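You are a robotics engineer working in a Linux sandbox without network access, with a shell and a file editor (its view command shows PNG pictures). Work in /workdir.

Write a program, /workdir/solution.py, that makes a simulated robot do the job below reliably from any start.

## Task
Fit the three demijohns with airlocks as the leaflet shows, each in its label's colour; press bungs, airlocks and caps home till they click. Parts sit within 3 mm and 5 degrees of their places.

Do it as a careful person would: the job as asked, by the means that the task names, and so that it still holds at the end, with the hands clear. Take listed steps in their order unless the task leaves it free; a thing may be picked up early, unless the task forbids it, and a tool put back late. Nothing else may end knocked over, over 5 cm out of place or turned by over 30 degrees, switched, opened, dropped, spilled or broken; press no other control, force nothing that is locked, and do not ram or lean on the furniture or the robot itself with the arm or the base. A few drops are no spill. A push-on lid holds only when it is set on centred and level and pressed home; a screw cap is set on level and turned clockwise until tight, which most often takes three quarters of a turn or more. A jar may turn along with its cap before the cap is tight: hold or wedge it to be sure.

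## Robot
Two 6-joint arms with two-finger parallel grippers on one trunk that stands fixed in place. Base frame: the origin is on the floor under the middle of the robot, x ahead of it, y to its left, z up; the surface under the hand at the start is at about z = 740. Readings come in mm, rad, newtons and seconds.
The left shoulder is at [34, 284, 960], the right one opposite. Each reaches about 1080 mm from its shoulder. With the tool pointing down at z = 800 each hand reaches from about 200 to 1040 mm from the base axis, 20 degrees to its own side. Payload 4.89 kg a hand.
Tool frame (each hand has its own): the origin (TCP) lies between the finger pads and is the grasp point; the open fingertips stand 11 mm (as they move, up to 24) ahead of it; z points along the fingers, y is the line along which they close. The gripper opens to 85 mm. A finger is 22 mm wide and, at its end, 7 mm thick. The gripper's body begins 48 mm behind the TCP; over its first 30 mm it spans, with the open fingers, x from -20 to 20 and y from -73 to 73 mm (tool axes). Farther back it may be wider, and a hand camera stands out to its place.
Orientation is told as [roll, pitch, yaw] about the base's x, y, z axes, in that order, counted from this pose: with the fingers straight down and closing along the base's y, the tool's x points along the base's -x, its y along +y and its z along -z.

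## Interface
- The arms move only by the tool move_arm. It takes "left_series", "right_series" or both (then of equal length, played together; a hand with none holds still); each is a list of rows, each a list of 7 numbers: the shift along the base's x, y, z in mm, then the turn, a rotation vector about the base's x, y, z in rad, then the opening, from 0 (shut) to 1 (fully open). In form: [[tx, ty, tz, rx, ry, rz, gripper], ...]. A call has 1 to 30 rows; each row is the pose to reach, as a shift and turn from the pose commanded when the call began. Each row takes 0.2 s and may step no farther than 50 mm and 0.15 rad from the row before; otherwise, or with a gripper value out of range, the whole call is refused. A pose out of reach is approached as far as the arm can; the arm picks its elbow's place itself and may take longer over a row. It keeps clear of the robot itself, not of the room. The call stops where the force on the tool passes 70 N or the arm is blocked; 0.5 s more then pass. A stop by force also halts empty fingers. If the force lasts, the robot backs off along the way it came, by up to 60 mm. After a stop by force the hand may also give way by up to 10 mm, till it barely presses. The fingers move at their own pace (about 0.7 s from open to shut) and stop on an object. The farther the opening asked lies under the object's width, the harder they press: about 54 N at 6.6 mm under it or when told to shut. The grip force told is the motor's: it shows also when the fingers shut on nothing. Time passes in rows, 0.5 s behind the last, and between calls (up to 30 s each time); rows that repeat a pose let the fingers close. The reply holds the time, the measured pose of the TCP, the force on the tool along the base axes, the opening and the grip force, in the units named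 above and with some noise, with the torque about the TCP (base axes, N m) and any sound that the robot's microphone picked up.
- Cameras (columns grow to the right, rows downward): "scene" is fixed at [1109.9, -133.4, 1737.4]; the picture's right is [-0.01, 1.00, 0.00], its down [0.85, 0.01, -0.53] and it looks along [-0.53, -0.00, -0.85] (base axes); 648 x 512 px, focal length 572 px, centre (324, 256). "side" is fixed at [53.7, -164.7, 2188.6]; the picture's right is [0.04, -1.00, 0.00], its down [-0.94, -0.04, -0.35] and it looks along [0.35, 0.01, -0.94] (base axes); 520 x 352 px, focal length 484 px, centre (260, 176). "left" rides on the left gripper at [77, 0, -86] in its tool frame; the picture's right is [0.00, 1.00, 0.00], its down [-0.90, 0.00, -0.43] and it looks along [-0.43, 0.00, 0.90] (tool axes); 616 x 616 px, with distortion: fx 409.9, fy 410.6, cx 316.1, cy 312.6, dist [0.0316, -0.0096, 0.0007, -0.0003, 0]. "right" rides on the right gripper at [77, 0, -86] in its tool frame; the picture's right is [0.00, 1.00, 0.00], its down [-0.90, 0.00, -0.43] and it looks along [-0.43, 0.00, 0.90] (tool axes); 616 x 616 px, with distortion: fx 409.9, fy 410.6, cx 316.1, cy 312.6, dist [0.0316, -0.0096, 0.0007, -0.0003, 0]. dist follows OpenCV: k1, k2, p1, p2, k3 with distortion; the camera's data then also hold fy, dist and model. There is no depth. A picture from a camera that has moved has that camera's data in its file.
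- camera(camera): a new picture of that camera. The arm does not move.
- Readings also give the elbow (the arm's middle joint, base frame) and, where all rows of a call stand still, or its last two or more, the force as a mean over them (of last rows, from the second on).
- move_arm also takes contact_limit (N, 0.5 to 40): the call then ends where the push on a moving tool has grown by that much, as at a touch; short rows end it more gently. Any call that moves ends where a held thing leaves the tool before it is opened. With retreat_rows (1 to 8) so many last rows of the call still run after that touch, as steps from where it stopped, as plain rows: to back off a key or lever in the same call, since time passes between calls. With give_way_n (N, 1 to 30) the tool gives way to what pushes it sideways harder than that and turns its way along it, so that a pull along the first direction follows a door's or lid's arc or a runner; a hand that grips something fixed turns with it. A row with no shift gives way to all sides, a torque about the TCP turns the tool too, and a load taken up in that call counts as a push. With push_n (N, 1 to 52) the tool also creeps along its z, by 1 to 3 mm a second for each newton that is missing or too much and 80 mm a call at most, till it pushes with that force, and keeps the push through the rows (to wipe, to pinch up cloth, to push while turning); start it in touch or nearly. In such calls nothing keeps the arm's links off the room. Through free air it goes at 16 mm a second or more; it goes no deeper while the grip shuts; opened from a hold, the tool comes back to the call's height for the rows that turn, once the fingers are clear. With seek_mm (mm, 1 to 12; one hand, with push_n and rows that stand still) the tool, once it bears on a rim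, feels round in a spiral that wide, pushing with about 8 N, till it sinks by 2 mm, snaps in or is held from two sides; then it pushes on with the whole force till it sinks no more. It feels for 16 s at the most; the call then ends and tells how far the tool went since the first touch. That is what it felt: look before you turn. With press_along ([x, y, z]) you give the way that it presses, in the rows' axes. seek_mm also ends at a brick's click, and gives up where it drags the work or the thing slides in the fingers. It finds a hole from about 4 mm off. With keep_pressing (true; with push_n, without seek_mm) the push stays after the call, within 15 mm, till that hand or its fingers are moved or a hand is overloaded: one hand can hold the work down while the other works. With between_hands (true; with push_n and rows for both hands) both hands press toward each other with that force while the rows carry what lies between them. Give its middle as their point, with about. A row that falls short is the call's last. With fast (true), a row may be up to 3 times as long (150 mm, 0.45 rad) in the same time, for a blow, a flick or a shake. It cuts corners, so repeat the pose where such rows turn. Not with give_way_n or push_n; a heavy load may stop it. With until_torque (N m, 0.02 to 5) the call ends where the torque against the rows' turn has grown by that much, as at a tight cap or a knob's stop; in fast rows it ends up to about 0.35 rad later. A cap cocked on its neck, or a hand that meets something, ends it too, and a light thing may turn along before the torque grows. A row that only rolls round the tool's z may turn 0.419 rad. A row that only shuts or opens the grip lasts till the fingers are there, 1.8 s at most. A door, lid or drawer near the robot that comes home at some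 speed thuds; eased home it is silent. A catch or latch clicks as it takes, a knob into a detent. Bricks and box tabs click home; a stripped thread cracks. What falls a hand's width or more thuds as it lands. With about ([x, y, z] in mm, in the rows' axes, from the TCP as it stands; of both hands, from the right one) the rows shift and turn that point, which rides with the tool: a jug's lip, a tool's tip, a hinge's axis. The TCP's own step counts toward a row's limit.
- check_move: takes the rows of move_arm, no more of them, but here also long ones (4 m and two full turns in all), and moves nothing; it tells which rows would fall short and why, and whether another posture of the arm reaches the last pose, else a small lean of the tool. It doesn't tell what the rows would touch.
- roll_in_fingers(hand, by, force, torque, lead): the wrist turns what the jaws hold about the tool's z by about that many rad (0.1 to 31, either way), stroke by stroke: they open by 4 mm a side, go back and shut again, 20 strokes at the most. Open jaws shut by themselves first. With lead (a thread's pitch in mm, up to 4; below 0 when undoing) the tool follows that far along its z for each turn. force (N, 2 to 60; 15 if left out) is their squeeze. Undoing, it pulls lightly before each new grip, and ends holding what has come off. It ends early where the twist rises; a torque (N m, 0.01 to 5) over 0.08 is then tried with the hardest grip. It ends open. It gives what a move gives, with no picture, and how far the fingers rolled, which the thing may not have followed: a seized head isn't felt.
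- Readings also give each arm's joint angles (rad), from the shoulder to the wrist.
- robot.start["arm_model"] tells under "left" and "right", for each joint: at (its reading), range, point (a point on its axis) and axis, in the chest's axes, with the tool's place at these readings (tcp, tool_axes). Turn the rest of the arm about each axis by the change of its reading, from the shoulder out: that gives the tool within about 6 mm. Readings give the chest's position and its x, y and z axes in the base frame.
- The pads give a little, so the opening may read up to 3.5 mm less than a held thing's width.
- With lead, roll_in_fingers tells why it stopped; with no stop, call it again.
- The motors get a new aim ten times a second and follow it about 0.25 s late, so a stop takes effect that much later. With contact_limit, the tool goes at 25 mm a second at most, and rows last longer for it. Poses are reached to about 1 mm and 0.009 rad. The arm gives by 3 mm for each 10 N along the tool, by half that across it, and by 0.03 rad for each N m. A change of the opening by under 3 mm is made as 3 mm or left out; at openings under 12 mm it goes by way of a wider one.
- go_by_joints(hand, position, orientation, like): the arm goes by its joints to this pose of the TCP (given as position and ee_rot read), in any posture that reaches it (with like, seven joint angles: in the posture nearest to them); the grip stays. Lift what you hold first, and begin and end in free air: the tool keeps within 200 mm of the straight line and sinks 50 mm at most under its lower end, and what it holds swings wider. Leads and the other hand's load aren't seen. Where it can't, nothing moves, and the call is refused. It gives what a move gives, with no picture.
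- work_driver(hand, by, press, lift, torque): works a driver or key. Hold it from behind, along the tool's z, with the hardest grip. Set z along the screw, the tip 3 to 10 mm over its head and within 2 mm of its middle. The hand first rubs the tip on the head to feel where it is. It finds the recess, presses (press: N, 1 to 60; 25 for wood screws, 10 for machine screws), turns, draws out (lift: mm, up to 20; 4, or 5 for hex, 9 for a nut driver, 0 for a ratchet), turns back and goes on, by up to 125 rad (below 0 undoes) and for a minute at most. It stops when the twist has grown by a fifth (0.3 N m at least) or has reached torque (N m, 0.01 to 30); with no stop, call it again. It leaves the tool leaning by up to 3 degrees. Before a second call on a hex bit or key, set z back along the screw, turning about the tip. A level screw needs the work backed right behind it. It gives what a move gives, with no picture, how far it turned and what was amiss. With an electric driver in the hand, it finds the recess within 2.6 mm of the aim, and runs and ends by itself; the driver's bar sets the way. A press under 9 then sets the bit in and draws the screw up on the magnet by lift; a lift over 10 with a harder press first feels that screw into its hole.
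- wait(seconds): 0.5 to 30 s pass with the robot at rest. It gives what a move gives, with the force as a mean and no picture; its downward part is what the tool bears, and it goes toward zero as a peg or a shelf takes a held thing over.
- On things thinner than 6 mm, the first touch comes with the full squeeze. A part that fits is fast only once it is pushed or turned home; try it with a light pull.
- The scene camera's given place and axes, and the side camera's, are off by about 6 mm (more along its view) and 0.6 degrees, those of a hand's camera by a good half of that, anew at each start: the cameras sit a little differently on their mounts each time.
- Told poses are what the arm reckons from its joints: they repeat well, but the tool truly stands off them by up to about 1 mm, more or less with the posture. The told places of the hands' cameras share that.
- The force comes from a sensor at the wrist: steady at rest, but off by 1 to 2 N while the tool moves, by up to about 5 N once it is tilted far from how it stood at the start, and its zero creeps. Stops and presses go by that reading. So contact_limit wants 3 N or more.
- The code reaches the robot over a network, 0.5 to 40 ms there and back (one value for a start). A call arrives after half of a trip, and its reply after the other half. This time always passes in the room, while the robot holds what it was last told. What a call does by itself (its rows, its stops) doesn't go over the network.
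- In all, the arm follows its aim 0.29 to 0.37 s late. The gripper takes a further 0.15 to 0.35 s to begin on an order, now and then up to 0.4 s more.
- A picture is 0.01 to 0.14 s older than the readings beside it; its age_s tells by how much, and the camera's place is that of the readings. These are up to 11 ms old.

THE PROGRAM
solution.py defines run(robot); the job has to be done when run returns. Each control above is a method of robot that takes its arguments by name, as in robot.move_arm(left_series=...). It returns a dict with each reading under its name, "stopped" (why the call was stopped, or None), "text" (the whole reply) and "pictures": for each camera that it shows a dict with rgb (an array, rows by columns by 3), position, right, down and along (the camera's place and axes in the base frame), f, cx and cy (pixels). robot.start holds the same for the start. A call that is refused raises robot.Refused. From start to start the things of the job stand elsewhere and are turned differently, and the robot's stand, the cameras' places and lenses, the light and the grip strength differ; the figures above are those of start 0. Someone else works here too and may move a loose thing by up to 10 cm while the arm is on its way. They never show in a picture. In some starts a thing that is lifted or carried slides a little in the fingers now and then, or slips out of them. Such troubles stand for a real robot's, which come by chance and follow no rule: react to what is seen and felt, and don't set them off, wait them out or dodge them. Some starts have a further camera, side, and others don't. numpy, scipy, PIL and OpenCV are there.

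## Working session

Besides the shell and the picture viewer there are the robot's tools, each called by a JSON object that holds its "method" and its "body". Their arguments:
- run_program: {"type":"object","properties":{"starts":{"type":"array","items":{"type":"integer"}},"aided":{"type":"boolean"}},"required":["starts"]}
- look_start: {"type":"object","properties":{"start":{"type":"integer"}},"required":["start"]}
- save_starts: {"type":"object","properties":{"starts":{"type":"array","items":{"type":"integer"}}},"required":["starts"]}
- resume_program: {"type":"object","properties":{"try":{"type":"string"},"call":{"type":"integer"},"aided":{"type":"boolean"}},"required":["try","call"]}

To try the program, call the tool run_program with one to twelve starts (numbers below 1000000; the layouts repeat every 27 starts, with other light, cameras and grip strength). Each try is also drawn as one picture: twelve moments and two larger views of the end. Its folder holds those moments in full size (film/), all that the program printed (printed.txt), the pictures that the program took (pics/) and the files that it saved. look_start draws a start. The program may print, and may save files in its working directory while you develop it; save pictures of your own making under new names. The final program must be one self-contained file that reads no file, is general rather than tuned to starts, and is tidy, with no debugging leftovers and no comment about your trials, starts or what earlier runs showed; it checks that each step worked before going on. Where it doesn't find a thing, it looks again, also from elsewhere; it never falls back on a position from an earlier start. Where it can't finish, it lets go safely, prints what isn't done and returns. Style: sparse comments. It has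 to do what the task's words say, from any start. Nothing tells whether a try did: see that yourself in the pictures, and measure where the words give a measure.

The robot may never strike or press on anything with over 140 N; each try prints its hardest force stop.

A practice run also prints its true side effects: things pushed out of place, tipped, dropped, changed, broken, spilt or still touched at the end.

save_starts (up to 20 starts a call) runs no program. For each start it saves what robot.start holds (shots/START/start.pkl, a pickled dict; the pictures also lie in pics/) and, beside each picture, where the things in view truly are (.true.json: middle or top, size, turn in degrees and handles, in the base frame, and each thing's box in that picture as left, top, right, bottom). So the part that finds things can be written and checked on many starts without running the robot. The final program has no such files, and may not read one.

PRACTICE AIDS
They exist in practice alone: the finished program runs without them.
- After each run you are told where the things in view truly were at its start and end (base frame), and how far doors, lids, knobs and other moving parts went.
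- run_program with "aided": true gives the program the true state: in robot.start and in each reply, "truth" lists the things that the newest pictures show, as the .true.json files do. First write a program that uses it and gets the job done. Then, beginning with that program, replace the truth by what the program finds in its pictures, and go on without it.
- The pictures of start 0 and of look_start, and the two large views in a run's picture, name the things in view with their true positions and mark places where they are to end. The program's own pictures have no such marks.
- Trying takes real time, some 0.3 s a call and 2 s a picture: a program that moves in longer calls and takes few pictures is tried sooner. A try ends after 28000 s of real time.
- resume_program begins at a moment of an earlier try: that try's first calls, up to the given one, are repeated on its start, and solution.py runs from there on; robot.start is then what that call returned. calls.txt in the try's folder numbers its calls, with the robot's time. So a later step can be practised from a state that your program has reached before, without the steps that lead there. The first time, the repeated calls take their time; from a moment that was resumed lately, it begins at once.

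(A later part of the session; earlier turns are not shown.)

{"method": "run_program", "body": {"starts": [129,130,131,132,133,134,135,136,137,138,139,140]}}

```text
start 129: the program ran to its end; ended at 841 s after 388 calls; force stops 0; side effects: none; picture: runs/027_start129/film.png
truly, at the start (base frame, mm): red neck collar middle [622.0, 182.0, 746.0], turned 143.0 degrees; bell float middle [370.0, -89.0, 755.0], turned 110.0 degrees; yellow neck collar middle [816.0, -75.0, 746.0], turned -26.0 degrees; bell float middle [836.0, -197.0, 755.0], turned -37.0 degrees; blue neck collar middle [369.0, 16.0, 746.0], turned 58.0 degrees; bell float middle [428.0, -505.0, 755.0], turned 23.0 degrees; red bung middle [663.0, 65.0, 754.0], turned -122.0 degrees; red airlock middle [365.0, -345.0, 759.0], turned -52.0 degrees; red dust cap middle [524.0, -387.0, 750.0], turned -138.0 degrees; yellow bung middle [542.0, -31.0, 754.0], turned 60.0 degrees; yellow airlock middle [816.0, -461.0, 759.0], turned 171.0 degrees; yellow dust cap middle [626.0, -539.0, 750.0], turned -74.0 degrees; blue bung middle [615.0, -14.0, 754.0], turned -77.0 degrees; blue airlock middle [819.0, -349.0, 759.0], turned -54.0 degrees; blue dust cap middle [525.0, -244.0, 750.0], turned -97.0 degrees; demijohn stand middle [670.0, -240.0, 827.0], turned -90.0 degrees
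truly, at the end (base frame, mm): bell float middle [670.0, -240.0, 964.0], turned 110.0 degrees; yellow neck collar middle [670.0, -241.0, 898.0], turned -26.0 degrees; bell float middle [670.0, -359.0, 964.0], turned -38.0 degrees; blue neck collar middle [670.0, -360.0, 898.0], turned 58.0 degrees; bell float middle [671.0, -120.0, 964.0], turned 24.0 degrees; red bung middle [670.0, -120.0, 914.0], turned -122.0 degrees; red airlock middle [670.0, -120.0, 942.0], turned 179.0 degrees; red dust cap middle [670.0, -120.0, 976.0], turned -139.0 degrees; yellow bung middle [670.0, -240.0, 914.0], turned 60.0 degrees; yellow airlock middle [670.0, -240.0, 942.0], turned -179.0 degrees; blue bung middle [670.0, -360.0, 914.0], turned -76.0 degrees; blue airlock middle [670.0, -359.0, 942.0], turned 164.0 degrees; blue dust cap middle [669.0, -359.0, 976.0], turned -96.0 degrees
All three demijohns are fitted.

start 130: the program ran to its end; ended at 883 s after 385 calls; force stops 1, the hardest at 70 N; side effects: none; picture: runs/027_start130/film.png
truly, at the start (base frame, mm): red neck collar middle [788.0, -67.0, 746.0], turned 166.0 degrees; bell float middle [486.0, -2.0, 755.0], turned -87.0 degrees; yellow neck collar middle [396.0, 2.0, 746.0], turned -108.0 degrees; bell float middle [475.0, 48.0, 755.0], turned 38.0 degrees; blue neck collar middle [765.0, 198.0, 746.0], turned 155.0 degrees; bell float middle [512.0, -69.0, 755.0], turned 69.0 degrees; red bung middle [457.0, 222.0, 754.0], turned 108.0 degrees; red airlock middle [581.0, -387.0, 759.0], turned 95.0 degrees; red dust cap middle [394.0, -296.0, 750.0], turned -108.0 degrees; yellow bung middle [553.0, 236.0, 754.0], turned -3.0 degrees; yellow airlock middle [838.0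, -452.0, 759.0], turned -161.0 degrees; yellow dust cap middle [604.0, -605.0, 750.0], turned -125.0 degrees; blue bung middle [417.0, -125.0, 754.0], turned 164.0 degrees; blue airlock middle [617.0, -517.0, 759.0], turned 65.0 degrees; blue dust cap middle [786.0, -270.0, 750.0], turned 59.0 degrees; demijohn stand middle [670.0, -140.0, 827.0], turned -90.0 degrees
truly, at the end (base frame, mm): red neck collar middle [669.0, -20.0, 898.0], turned -74.0 degrees; bell float middle [670.0, -139.0, 964.0], turned -80.0 degrees; yellow neck collar middle [668.0, -140.0, 898.0], turned -108.0 degrees; bell float middle [671.0, -20.0, 964.0], turned 38.0 degrees; blue neck collar middle [667.0, -260.0, 898.0], turned 75.0 degrees; bell float middle [669.0, -260.0, 964.0], turned -6.0 degrees; red bung middle [670.0, -20.0, 914.0], turned 107.0 degrees; red airlock middle [670.0, -21.0, 942.0], turned -165.0 degrees; red dust cap middle [670.0, -21.0, 976.0], turned -108.0 degrees; yellow bung middle [669.0, -140.0, 914.0], turned 2.0 degrees; yellow airlock middle [669.0, -140.0, 942.0], turned -157.0 degrees; yellow dust cap middle [669.0, -140.0, 976.0], turned -125.0 degrees; blue bung middle [668.0, -260.0, 914.0], turned 165.0 degrees; blue airlock middle [668.0, -260.0, 942.0], turned 179.0 degrees; blue dust cap middle [668.0, -260.0, 976.0], turned 59.0 degrees
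All three demijohns are fitted.

start 131: the program ran to its end; ended at 857 s after 390 calls; force stops 0; side effects: none; picture: runs/027_start131/film.png
truly, at the start (base frame, mm): red neck collar middle [907.0, 46.0, 746.0], turned 91.0 degrees; bell float middle [968.0, -342.0, 755.0], turned -76.0 degrees; yellow neck collar middle [771.0, 223.0, 746.0], turned 147.0 degrees; bell float middle [722.0, -176.0, 755.0], turned -86.0 degrees; blue neck collar middle [956.0, -102.0, 746.0], turned 120.0 degrees; bell float middle [675.0, -561.0, 755.0], turned -23.0 degrees; red bung middle [659.0, -215.0, 754.0], turned -68.0 degrees; red airlock middle [756.0, -576.0, 759.0], turned 123.0 degrees; red dust cap middle [657.0, -298.0, 750.0], turned -112.0 degrees; yellow bung middle [938.0, 202.0, 754.0], turned 80.0 degrees; yellow airlock middle [757.0, -477.0, 759.0], turned 52.0 degrees; yellow dust cap middle [956.0, -627.0, 750.0], turned 153.0 degrees; blue bung middle [652.0, 79.0, 754.0], turned -82.0 degrees; blue airlock middle [735.0, -709.0, 759.0], turned -44.0 degrees; blue dust cap middle [664.0, -99.0, 750.0], turned 55.0 degrees
truly, at the end (base frame, mm): red neck collar middle [821.0, -70.0, 898.0], turned 91.0 degrees; bell float middle [820.0, -310.0, 964.0], turned -76.0 degrees; yellow neck collar middle [820.0, -190.0, 898.0], turned 147.0 degrees; bell float middle [820.0, -189.0, 964.0], turned -85.0 degrees; blue neck collar middle [820.0, -310.0, 898.0], turned -134.0 degrees; bell float middle [821.0, -70.0, 964.0], turned -23.0 degrees; red bung middle [820.0, -70.0, 914.0], turned -69.0 degrees; red airlock middle [820.0, -70.0, 942.0], turned 180.0 degrees; red dust cap middle [820.0, -70.0, 976.0],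 turned -113.0 degrees; yellow bung middle [820.0, -190.0, 914.0], turned 48.0 degrees; yellow airlock middle [820.0, -190.0, 942.0], turned 179.0 degrees; yellow dust cap middle [820.0, -190.0, 976.0], turned 153.0 degrees; blue bung middle [820.0, -310.0, 914.0], turned -80.0 degrees; blue airlock middle [820.0, -310.0, 942.0], turned 166.0 degrees; blue dust cap middle [820.0, -310.0, 976.0], turned 55.0 degrees
All three demijohns are fitted.

start 132: the program ran to its end; ended at 1790 s after 700 calls; force stops 0; side effects: none; picture: runs/027_start132/film.png
truly, at the start (base frame, mm): red neck collar middle [788.0, 268.0, 746.0], turned 151.0 degrees; bell float middle [845.0, 135.0, 755.0], turned -134.0 degrees; yellow neck collar middle [948.0, -45.0, 746.0], turned -44.0 degrees; bell float middle [690.0, 44.0, 755.0], turned -7.0 degrees; blue neck collar middle [685.0, 305.0, 746.0], turned -50.0 degrees; bell float middle [690.0, -214.0, 755.0], turned -146.0 degrees; red bung middle [950.0, 303.0, 754.0], turned 174.0 degrees; red airlock middle [609.0, -434.0, 759.0], turned -154.0 degrees; red dust cap middle [595.0, -168.0, 750.0], turned -2.0 degrees; yellow bung middle [905.0, 174.0, 754.0], turned 106.0 degrees; yellow airlock middle [966.0, -241.0, 759.0], turned 102.0 degrees; yellow dust cap middle [789.0, -447.0, 750.0], turned 153.0 degrees; blue bung middle [693.0, -59.0, 754.0], turned -56.0 degrees; blue airlock middle [964.0, -550.0, 759.0], turned -73.0 degrees; blue dust cap middle [660.0, 124.0, 750.0], turned 12.0 degrees; demijohn stand middle [820.0, -90.0, 827.0], turned -90.0 degrees
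truly, at the end (base frame, mm): red neck collar middle [820.0, 30.0, 898.0], turned 151.0 degrees; bell float middle [852.0, 208.0, 755.0], turned -121.0 degrees; yellow neck collar middle [820.0, -90.0, 898.0], turned 31.0 degrees; bell float middle [820.0, 30.0, 964.0], turned 67.0 degrees; blue neck collar middle [820.0, -210.0, 898.0], turned -80.0 degrees; bell float middle [820.0, -90.0, 964.0], turned -147.0 degrees; red bung middle [820.0, 30.0, 914.0], turned 173.0 degrees; red airlock middle [820.0, 30.0, 942.0], turned -164.0 degrees; red dust cap middle [820.0, 30.0, 976.0], turned -105.0 degrees; yellow bung middle [820.0, -90.0, 914.0], turned 105.0 degrees; yellow airlock middle [820.0, -90.0, 942.0], turned -180.0 degrees; yellow dust cap middle [820.0, -90.0, 976.0], turned 154.0 degrees; blue bung middle [820.0, -210.0, 914.0], turned -58.0 degrees; blue airlock middle [973.0, -736.0, 758.0], turned 176.0 degrees; blue dust cap middle [660.0, 124.0, 750.0], turned 12.0 degrees
Trying again: the blue collar is not between the fingers
Trying again: the blue airlock is not in the fingers
Trying again: the blue airlock is not on the table
Trying again: the blue airlock is not home
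Trying again: the blue airlock is not on the table
Trying again: the blue airlock is not home
Trying again: the blue airlock is not between the fingers
Trying again: the blue airlock is not on the table
Trying again: the blue airlock is not home
Trying again: the blue airlock is not between the fingers
Trying again: the blue airlock is not on the table
Trying again: the blue airlock is not home
Trying again: the blue airlock is not on the table
Trying again: the white float is not in the fingers
Not done: blue airlock, blue float, blue cap

start 133: the program ran to its end; ended at 963 s after 433 calls; force stops 0; side effects: none; picture: runs/027_start133/film.png
truly, at the start (base frame, mm): red neck collar middle [823.0, 97.0, 746.0], turned 91.0 degrees; bell float middle [495.0, -258.0, 755.0], turned -123.0 degrees; yellow neck collar middle [843.0, -154.0, 746.0], turned -168.0 degrees; bell float middle [488.0, -342.0, 755.0], turned -124.0 degrees; blue neck collar middle [656.0, 236.0, 746.0], turned 178.0 degrees; bell float middle [622.0, -167.0, 755.0], turned -77.0 degrees; red bung middle [835.0, 0.0, 754.0], turned 166.0 degrees; red airlock middle [579.0, -321.0, 759.0], turned 142.0 degrees; red dust cap middle [788.0, -673.0, 750.0], turned -31.0 degrees; yellow bung middle [471.0, 170.0, 754.0], turned 179.0 degrees; yellow airlock middle [863.0, -462.0, 759.0], turned 136.0 degrees; yellow dust cap middle [696.0, -478.0, 750.0], turned 171.0 degrees; blue bung middle [901.0, 122.0, 754.0], turned 91.0 degrees; blue airlock middle [459.0, -515.0, 759.0], turned 74.0 degrees; blue dust cap middle [582.0, -57.0, 750.0], turned -76.0 degrees; demijohn stand middle [720.0, -190.0, 827.0], turned -90.0 degrees
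truly, at the end (base frame, mm): red neck collar middle [719.0, -70.0, 898.0], turned 92.0 degrees; bell float middle [721.0, -189.0, 964.0], turned -124.0 degrees; yellow neck collar middle [720.0, -190.0, 898.0], turned -77.0 degrees; bell float middle [720.0, -69.0, 964.0], turned -122.0 degrees; blue neck collar middle [720.0, -309.0, 898.0], turned 178.0 degrees; bell float middle [720.0, -310.0, 964.0], turned -77.0 degrees; red bung middle [720.0, -70.0, 914.0], turned 180.0 degrees; red airlock middle [720.0, -70.0, 942.0], turned -180.0 degrees; red dust cap middle [720.0, -70.0, 976.0], turned 44.0 degrees; yellow bung middle [720.0, -190.0, 914.0], turned 179.0 degrees; yellow airlock middle [720.0, -190.0, 942.0], turned -150.0 degrees; yellow dust cap middle [720.0, -190.0, 976.0], turned 171.0 degrees; blue bung middle [720.0, -310.0, 914.0], turned 61.0 degrees; blue airlock middle [720.0, -310.0, 942.0], turned 180.0 degrees; blue dust cap middle [720.0, -310.0, 976.0], turned -76.0 degrees
Trying again: the red bung is not in the fingers
All three demijohns are fitted.

start 134: the program ran to its end; ended at 917 s after 410 calls; force stops 0; side effects: none; picture: runs/027_start134/film.png
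truly, at the start (base frame, mm): red neck collar middle [607.0, 17.0, 746.0], turned 94.0 degrees; bell float middle [491.0, -176.0, 755.0], turned 79.0 degrees; yellow neck collar middle [724.0, 9.0, 746.0], turned 1.0 degrees; bell float middle [594.0, -580.0, 755.0], turned 177.0 degrees; blue neck collar middle [907.0, -149.0, 746.0], turned -56.0 degrees; bell float middle [677.0, -358.0, 755.0], turned 8.0 degrees; red bung middle [883.0, -259.0, 754.0], turned -72.0 degrees; red airlock middle [640.0, -273.0, 759.0], turned -179.0 degrees; red dust cap middle [937.0, -392.0, 750.0], turned -35.0 degrees; yellow bung middle [568.0, 117.0, 754.0], turned 17.0 degrees; yellow airlock middle [912.0, -633.0, 759.0], turned 45.0 degrees; yellow dust cap middle [649.0, -429.0, 750.0], turned -42.0 degrees; blue bung middle [504.0, 16.0, 754.0], turned -48.0 degrees; blue airlock middle [492.0, -503.0, 759.0], turned -17.0 degrees; blue dust cap middle [705.0, -534.0, 750.0], turned -76.0 degrees; demijohn stand middle [770.0, -240.0, 827.0], turned -90.0 degrees
truly, at the end (base frame, mm): red neck collar middle [769.0, -121.0, 898.0], turned 94.0 degrees; bell float middle [771.0, -240.0, 964.0], turned 84.0 degrees; yellow neck collar middle [769.0, -241.0, 898.0], turned 1.0 degrees; bell float middle [770.0, -120.0, 964.0], turned 179.0 degrees; blue neck collar middle [770.0, -360.0, 898.0], turned -55.0 degrees; bell float middle [770.0, -360.0, 964.0], turned 9.0 degrees; red bung middle [770.0, -120.0, 914.0], turned 48.0 degrees; red airlock middle [770.0, -120.0, 942.0], turned -165.0 degrees; red dust cap middle [770.0, -120.0, 976.0], turned -110.0 degrees; yellow bung middle [770.0, -240.0, 914.0], turned 21.0 degrees; yellow airlock middle [770.0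, -240.0, 942.0], turned -178.0 degrees; yellow dust cap middle [770.0, -240.0, 976.0], turned -43.0 degrees; blue bung middle [770.0, -360.0, 914.0], turned -47.0 degrees; blue airlock middle [770.0, -360.0, 942.0], turned 166.0 degrees; blue dust cap middle [770.0, -360.0, 976.0], turned -74.0 degrees
Trying again: the blue cap is not between the fingers
All three demijohns are fitted.

start 135: the program ran to its end; ended at 907 s after 401 calls; force stops 0; side effects: none; picture: runs/027_start135/film.png
truly, at the start (base frame, mm): red neck collar middle [566.0, -29.0, 746.0], turned -90.0 degrees; bell float middle [467.0, -51.0, 755.0], turned 118.0 degrees; yellow neck collar middle [790.0, -106.0, 746.0], turned -110.0 degrees; bell float middle [413.0, 74.0, 755.0], turned -44.0 degrees; blue neck collar middle [622.0, 290.0, 746.0], turned 112.0 degrees; bell float middle [623.0, -352.0, 755.0], turned 97.0 degrees; red bung middle [686.0, 120.0, 754.0], turned 135.0 degrees; red airlock middle [834.0, -229.0, 759.0], turned -160.0 degrees; red dust cap middle [520.0, -213.0, 750.0], turned 154.0 degrees; yellow bung middle [867.0, 89.0, 754.0], turned 144.0 degrees; yellow airlock middle [841.0, -313.0, 759.0], turned -11.0 degrees; yellow dust cap middle [532.0, -574.0, 750.0], turned 56.0 degrees; blue bung middle [459.0, 15.0, 754.0], turned -114.0 degrees; blue airlock middle [572.0, -435.0, 759.0], turned -101.0 degrees; blue dust cap middle [387.0, -211.0, 750.0], turned -5.0 degrees; demijohn stand middle [670.0, -140.0, 827.0], turned -90.0 degrees
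truly, at the end (base frame, mm): red neck collar middle [670.0, -20.0, 898.0], turned -90.0 degrees; bell float middle [669.0, -140.0, 964.0], turned 118.0 degrees; yellow neck collar middle [670.0, -140.0, 898.0], turned -110.0 degrees; bell float middle [670.0, -20.0, 964.0], turned -45.0 degrees; blue neck collar middle [670.0, -260.0, 898.0], turned 111.0 degrees; bell float middle [671.0, -260.0, 964.0], turned 97.0 degrees; red bung middle [670.0, -20.0, 914.0], turned 135.0 degrees; red airlock middle [670.0, -20.0, 942.0], turned -166.0 degrees; red dust cap middle [670.0, -19.0, 976.0], turned 154.0 degrees; yellow bung middle [670.0, -140.0, 914.0], turned 143.0 degrees; yellow airlock middle [670.0, -140.0, 942.0], turned -173.0 degrees; yellow dust cap middle [669.0, -141.0, 976.0], turned 56.0 degrees; blue bung middle [670.0, -260.0, 914.0], turned -114.0 degrees; blue airlock middle [670.0, -260.0, 942.0], turned 178.0 degrees; blue dust cap middle [670.0, -260.0, 976.0], turned -5.0 degrees
Trying again: the red collar is not between the fingers
All three demijohns are fitted.

start 136: the program ran to its end; ended at 1195 s after 494 calls; force stops 0; side effects: none; picture: runs/027_start136/film.png
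truly, at the start (base frame, mm): red neck collar middle [843.0, 191.0, 746.0], turned 26.0 degrees; bell float middle [955.0, 26.0, 755.0], turned -172.0 degrees; yellow neck collar middle [661.0, -60.0, 746.0], turned -13.0 degrees; bell float middle [671.0, 76.0, 755.0], turned 154.0 degrees; blue neck collar middle [889.0, -88.0, 746.0], turned 87.0 degrees; bell float middle [722.0, -393.0, 755.0], turned -63.0 degrees; red bung middle [587.0, 87.0, 754.0], turned 91.0 degrees; red airlock middle [613.0, -542.0, 759.0], turned -116.0 degrees; red dust cap middle [918.0, -452.0, 750.0], turned 178.0 degrees; yellow bung middle [759.0, 141.0, 754.0], turned 165.0 degrees; yellow airlock middle [701.0, -461.0, 759.0], turned -165.0 degrees; yellow dust cap middle [537.0, -399.0, 750.0], turned -21.0 degrees; blue bung middle [577.0, -155.0, 754.0], turned -140.0 degrees; blue airlock middle [912.0, -197.0, 759.0], turned -27.0 degrees; blue dust cap middle [504.0, -153.0, 750.0], turned -8.0 degrees; demijohn stand middle [770.0, -140.0, 827.0], turned -90.0 degrees
truly, at the end (base frame, mm): red neck collar middle [770.0, -20.0, 898.0], turned 26.0 degrees; bell float middle [770.0, -140.0, 964.0], turned -171.0 degrees; yellow neck collar middle [770.0, -139.0, 898.0], turned -13.0 degrees; bell float middle [771.0, -20.0, 964.0], turned 162.0 degrees; blue neck collar middle [770.0, -259.0, 898.0], turned -33.0 degrees; bell float middle [771.0, -259.0, 964.0], turned -62.0 degrees; red bung middle [770.0, -20.0, 914.0], turned 100.0 degrees; red airlock middle [770.0, -20.0, 942.0], turned -158.0 degrees; red dust cap middle [770.0, -20.0, 976.0], turned 178.0 degrees; yellow bung middle [770.0, -140.0, 914.0], turned 30.0 degrees; yellow airlock middle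 [770.0, -140.0, 942.0], turned 123.0 degrees; yellow dust cap middle [770.0, -140.0, 976.0], turned -21.0 degrees; blue bung middle [770.0, -260.0, 914.0], turned -139.0 degrees; blue airlock middle [770.0, -260.0, 942.0], turned 168.0 degrees; blue dust cap middle [770.0, -260.0, 976.0], turned -8.0 degrees
Trying again: the blue bung is not between the fingers
Trying again: the yellow bung is not in the fingers
Trying again: there is no free grasp of the yellow bung
Trying again: there is no free grasp of the yellow bung
Trying again: the yellow bung had to be pushed aside
Trying again: the yellow airlock is not in the fingers
All three demijohns are fitted.

start 137: the program ran to its end; ended at 844 s after 399 calls; force stops 0; side effects: none; picture: runs/027_start137/film.png
truly, at the start (base frame, mm): red neck collar middle [661.0, 281.0, 746.0], turned 144.0 degrees; bell float middle [472.0, 280.0, 755.0], turned -160.0 degrees; yellow neck collar middle [726.0, 128.0, 746.0], turned 101.0 degrees; bell float middle [481.0, -263.0, 755.0], turned -39.0 degrees; blue neck collar middle [536.0, -56.0, 746.0], turned 138.0 degrees; bell float middle [776.0, -54.0, 755.0], turned -180.0 degrees; red bung middle [778.0, 7.0, 754.0], turned 168.0 degrees; red airlock middle [864.0, -415.0, 759.0], turned 98.0 degrees; red dust cap middle [475.0, -402.0, 750.0], turned 153.0 degrees; yellow bung middle [527.0, 167.0, 754.0], turned -53.0 degrees; yellow airlock middle [554.0, -266.0, 759.0], turned -87.0 degrees; yellow dust cap middle [561.0, -479.0, 750.0], turned 129.0 degrees; blue bung middle [598.0, 138.0, 754.0], turned 50.0 degrees; blue airlock middle [644.0, -665.0, 759.0], turned 78.0 degrees; blue dust cap middle [545.0, -170.0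, 750.0], turned 135.0 degrees; demijohn stand middle [670.0, -140.0, 827.0], turned -90.0 degrees
truly, at the end (base frame, mm): red neck collar middle [670.0, -20.0, 898.0], turned 144.0 degrees; bell float middle [671.0, -19.0, 964.0], turned -161.0 degrees; yellow neck collar middle [670.0, -140.0, 898.0], turned -4.0 degrees; bell float middle [670.0, -260.0, 964.0], turned -39.0 degrees; blue neck collar middle [670.0, -260.0, 898.0], turned 138.0 degrees; bell float middle [670.0, -141.0, 964.0], turned 90.0 degrees; red bung middle [670.0, -20.0, 914.0], turned 167.0 degrees; red airlock middle [670.0, -20.0, 942.0], turned -165.0 degrees; red dust cap middle [670.0, -20.0, 976.0], turned 153.0 degrees; yellow bung middle [670.0, -140.0, 914.0], turned -52.0 degrees; yellow airlock middle [670.0, -140.0, 942.0], turned -150.0 degrees; yellow dust cap middle [670.0, -140.0, 976.0], turned 130.0 degrees; blue bung middle [670.0, -260.0, 914.0], turned 47.0 degrees; blue airlock middle [670.0, -260.0, 942.0], turned 166.0 degrees; blue dust cap middle [670.0, -260.0, 976.0], turned 135.0 degrees
All three demijohns are fitted.

start 138: the program ran to its end; ended at 936 s after 435 calls; force stops 0; side effects: none; picture: runs/027_start138/film.png
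truly, at the start (base frame, mm): red neck collar middle [787.0, 89.0, 746.0], turned -26.0 degrees; bell float middle [610.0, -229.0, 755.0], turned -95.0 degrees; yellow neck collar middle [935.0, 4.0, 746.0], turned -136.0 degrees; bell float middle [553.0, -58.0, 755.0], turned -160.0 degrees; blue neck collar middle [630.0, -42.0, 746.0], turned -1.0 degrees; bell float middle [882.0, -268.0, 755.0], turned 156.0 degrees; red bung middle [649.0, 202.0, 754.0], turned -59.0 degrees; red airlock middle [514.0, -327.0, 759.0], turned -172.0 degrees; red dust cap middle [575.0, -627.0, 750.0], turned -77.0 degrees; yellow bung middle [617.0, 137.0, 754.0], turned 9.0 degrees; yellow airlock middle [873.0, -717.0, 759.0], turned 90.0 degrees; yellow dust cap middle [883.0, -390.0, 750.0], turned -72.0 degrees; blue bung middle [617.0, 68.0, 754.0], turned 138.0 degrees; blue airlock middle [726.0, -511.0, 759.0], turned -115.0 degrees; blue dust cap middle [605.0, -504.0, 750.0], turned 36.0 degrees; demijohn stand middle [770.0, -240.0, 827.0], turned -90.0 degrees
truly, at the end (base frame, mm): red neck collar middle [769.0, -120.0, 898.0], turned -131.0 degrees; yellow neck collar middle [770.0, -240.0, 898.0], turned -136.0 degrees; bell float middle [770.0, -240.0, 964.0], turned -161.0 degrees; blue neck collar middle [770.0, -360.0, 898.0], turned -91.0 degrees; bell float middle [771.0, -120.0, 964.0], turned 156.0 degrees; red bung middle [770.0, -120.0, 914.0], turned -60.0 degrees; red airlock middle [770.0, -120.0, 942.0], turned -165.0 degrees; red dust cap middle [770.0, -120.0, 976.0], turned -76.0 degrees; yellow bung middle [770.0, -240.0, 914.0], turned 9.0 degrees; yellow airlock middle [770.0, -240.0, 942.0], turned -168.0 degrees; yellow dust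 cap middle [770.0, -240.0, 976.0], turned 169.0 degrees; blue bung middle [770.0, -360.0, 914.0], turned 138.0 degrees; blue airlock middle [770.0, -360.0, 942.0], turned 179.0 degrees; blue dust cap middle [770.0, -360.0, 976.0], turned 36.0 degrees
Trying again: there is no free grasp of the yellow airlock
Trying again: no free way for the right hand
All three demijohns are fitted.

start 139: the program ran to its end; ended at 896 s after 402 calls; force stops 0; side effects: none; picture: runs/027_start139/film.png
truly, at the start (base frame, mm): red neck collar middle [852.0, 143.0, 746.0], turned 131.0 degrees; bell float middle [508.0, 124.0, 755.0], turned 7.0 degrees; yellow neck collar middle [859.0, -59.0, 746.0], turned 157.0 degrees; bell float middle [830.0, 23.0, 755.0], turned 40.0 degrees; blue neck collar middle [720.0, 254.0, 746.0], turned -133.0 degrees; bell float middle [458.0, -346.0, 755.0], turned 58.0 degrees; red bung middle [562.0, 32.0, 754.0], turned 20.0 degrees; red airlock middle [681.0, -484.0, 759.0], turned -17.0 degrees; red dust cap middle [897.0, -216.0, 750.0], turned 116.0 degrees; yellow bung middle [621.0, -67.0, 754.0], turned 91.0 degrees; yellow airlock middle [589.0, -396.0, 759.0], turned 79.0 degrees; yellow dust cap middle [659.0, -564.0, 750.0], turned 136.0 degrees; blue bung middle [609.0, 270.0, 754.0], turned 3.0 degrees; blue airlock middle [898.0, -330.0, 759.0], turned -177.0 degrees; blue dust cap middle [576.0, -186.0, 750.0], turned 136.0 degrees; demijohn stand middle [720.0, -90.0, 827.0], turned -90.0 degrees
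truly, at the end (base frame, mm): red neck collar middle [720.0, 30.0, 898.0], turned 131.0 degrees; bell float middle [720.0, -90.0, 964.0], turned 7.0 degrees; yellow neck collar middle [720.0, -91.0, 898.0], turned 156.0 degrees; bell float middle [719.0, -209.0, 964.0], turned 115.0 degrees; blue neck collar middle [720.0, -210.0, 898.0], turned -133.0 degrees; bell float middle [721.0, 30.0, 964.0], turned 60.0 degrees; red bung middle [720.0, 30.0, 914.0], turned 20.0 degrees; red airlock middle [720.0, 30.0, 942.0], turned 138.0 degrees; red dust cap middle [720.0, 30.0, 976.0], turned 116.0 degrees; yellow bung middle [720.0, -90.0, 914.0], turned 90.0 degrees; yellow airlock middle [720.0, -90.0, 942.0], turned -163.0 degrees; yellow dust cap middle [720.0, -90.0, 976.0], turned -164.0 degrees; blue bung middle [720.0, -210.0, 914.0], turned 2.0 degrees; blue airlock middle [720.0, -210.0, 942.0], turned 166.0 degrees; blue dust cap middle [720.0, -210.0, 976.0], turned 136.0 degrees
Trying again: no free way for the right hand
All three demijohns are fitted.

start 140: the program ran to its end; ended at 875 s after 389 calls; force stops 0; side effects: none; picture: runs/027_start140/film.png
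truly, at the start (base frame, mm): red neck collar middle [580.0, 91.0, 746.0], turned -92.0 degrees; bell float middle [906.0, -250.0, 755.0], turned 24.0 degrees; yellow neck collar middle [887.0, -50.0, 746.0], turned -154.0 degrees; bell float middle [607.0, -113.0, 755.0], turned 129.0 degrees; blue neck collar middle [786.0, 148.0, 746.0], turned 110.0 degrees; bell float middle [679.0, -423.0, 755.0], turned -37.0 degrees; red bung middle [639.0, -55.0, 754.0], turned 48.0 degrees; red airlock middle [936.0, -372.0, 759.0], turned -126.0 degrees; red dust cap middle [521.0, -245.0, 750.0], turned -26.0 degrees; yellow bung middle [784.0, 259.0, 754.0], turned -12.0 degrees; yellow airlock middle [693.0, -507.0, 759.0], turned -127.0 degrees; yellow dust cap middle [1027.0, -394.0, 750.0], turned 35.0 degrees; blue bung middle [661.0, 37.0, 754.0], turned -104.0 degrees; blue airlock middle [645.0, -227.0, 759.0], turned -112.0 degrees; blue dust cap middle [519.0, -328.0, 750.0], turned 146.0 degrees; demijohn stand middle [770.0, -190.0, 827.0], turned -90.0 degrees
truly, at the end (base frame, mm): red neck collar middle [770.0, -70.0, 898.0], turned -92.0 degrees; bell float middle [770.0, -190.0, 964.0], turned 24.0 degrees; yellow neck collar middle [770.0, -190.0, 898.0], turned 86.0 degrees; bell float middle [770.0, -70.0, 964.0], turned 129.0 degrees; blue neck collar middle [770.0, -310.0, 898.0], turned 5.0 degrees; bell float middle [771.0, -310.0, 964.0], turned -37.0 degrees; red bung middle [770.0, -70.0, 914.0], turned 48.0 degrees; red airlock middle [770.0, -70.0, 942.0], turned 165.0 degrees; red dust cap middle [770.0, -70.0, 976.0], turned -26.0 degrees; yellow bung middle [770.0, -190.0, 914.0], turned -43.0 degrees; yellow airlock middle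 [770.0, -190.0, 942.0], turned -180.0 degrees; yellow dust cap middle [770.0, -190.0, 976.0], turned 36.0 degrees; blue bung middle [770.0, -310.0, 914.0], turned -105.0 degrees; blue airlock middle [770.0, -310.0, 942.0], turned 179.0 degrees; blue dust cap middle [770.0, -310.0, 976.0], turned 146.0 degrees
All three demijohns are fitted.
```

View /workdir/runs/027_start132/film.png

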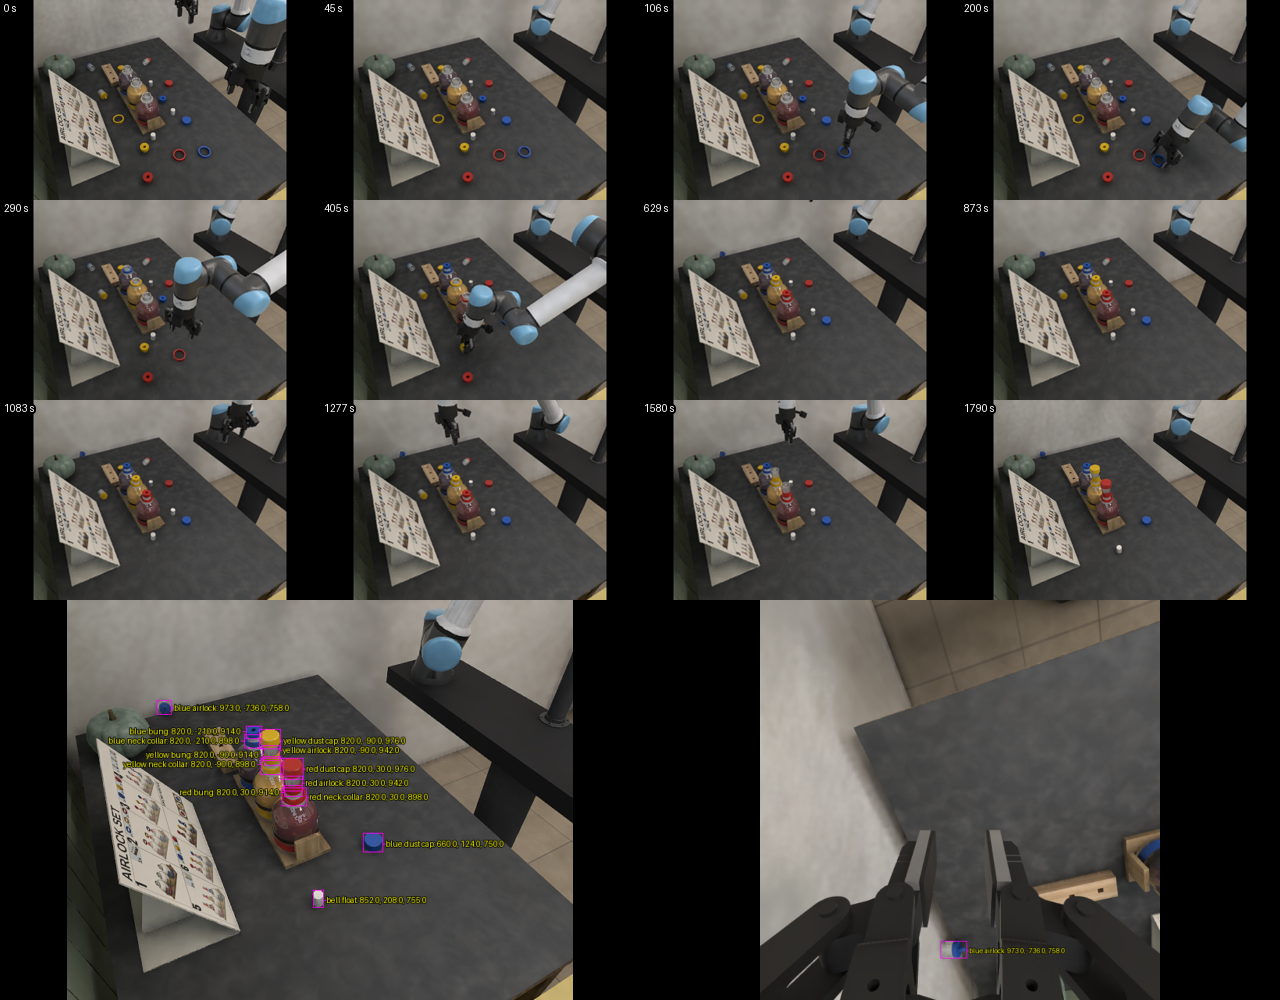

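```bash
cd /workdir; ls runs/027_start132 runs/027_start132/film; ls runs/027_start132/pics | wc -l; head -20 runs/027_start132/calls.txt; grep -n -i "stop\|force" runs/027_start130/calls.txt | head -20; ls tmp | head -150 | tr '\n' ' '
```

```text
runs/027_start132:
calls.txt
film
film.png
pics
printed.txt
solution.py

runs/027_start132/film:
00_0s.png
01_45s.png
02_106s.png
03_200s.png
04_290s.png
05_405s.png
06_629s.png
07_873s.png
08_1083s.png
09_1277s.png
10_1580s.png
11_1790s.png
452
1 5.1 s move_arm
2 8.0 s move_arm
3 10.0 s move_arm
4 10.0 s camera
5 15.6 s move_arm
6 15.7 s camera
7 21.0 s move_arm
8 24.7 s move_arm
9 24.7 s camera
10 29.5 s move_arm
11 33.6 s move_arm
12 33.6 s camera
13 38.4 s move_arm
14 38.5 s camera
15 42.2 s move_arm
16 45.1 s move_arm
17 45.1 s camera
18 49.7 s move_arm
19 49.7 s camera
20 54.6 s move_arm
a.jpg a.png b.jpg b.png b1.jpg b2.jpg build.sh d1.py d2.py d3.py d4.py d5.py d60.jpg d76.jpg e1.py ed.py f1.py f1a.txt f1b.txt f2.py f3.py fl1.py g1.py k1.py lay.py lib.py log.sh m0.jpg m1.jpg m1.py m2.jpg m2.py m3.py m3_bung.pkl m3_cap.pkl mon.sh mont.py mouthset.pkl o1.txt o2.txt oA.txt oB.txt old_geom.py p1.py p2.py p3.py p4.py p5.py p6.py pics.py q1.py q2.py r1.py r2.py rect.py replay.py rp s1.py s15.pkl s2.py sA sB show.py snd.py strayset.pkl t1.py t2.py t3.py t4.py t5.py t6.py t7.py tape.py tr.py v1.py v2.py v3.py v5.py v6.py v7.py v8.py v9.py v9_old_src_run23.txt v9_tmp_sA.txt v9_tmp_sB.txt 
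```

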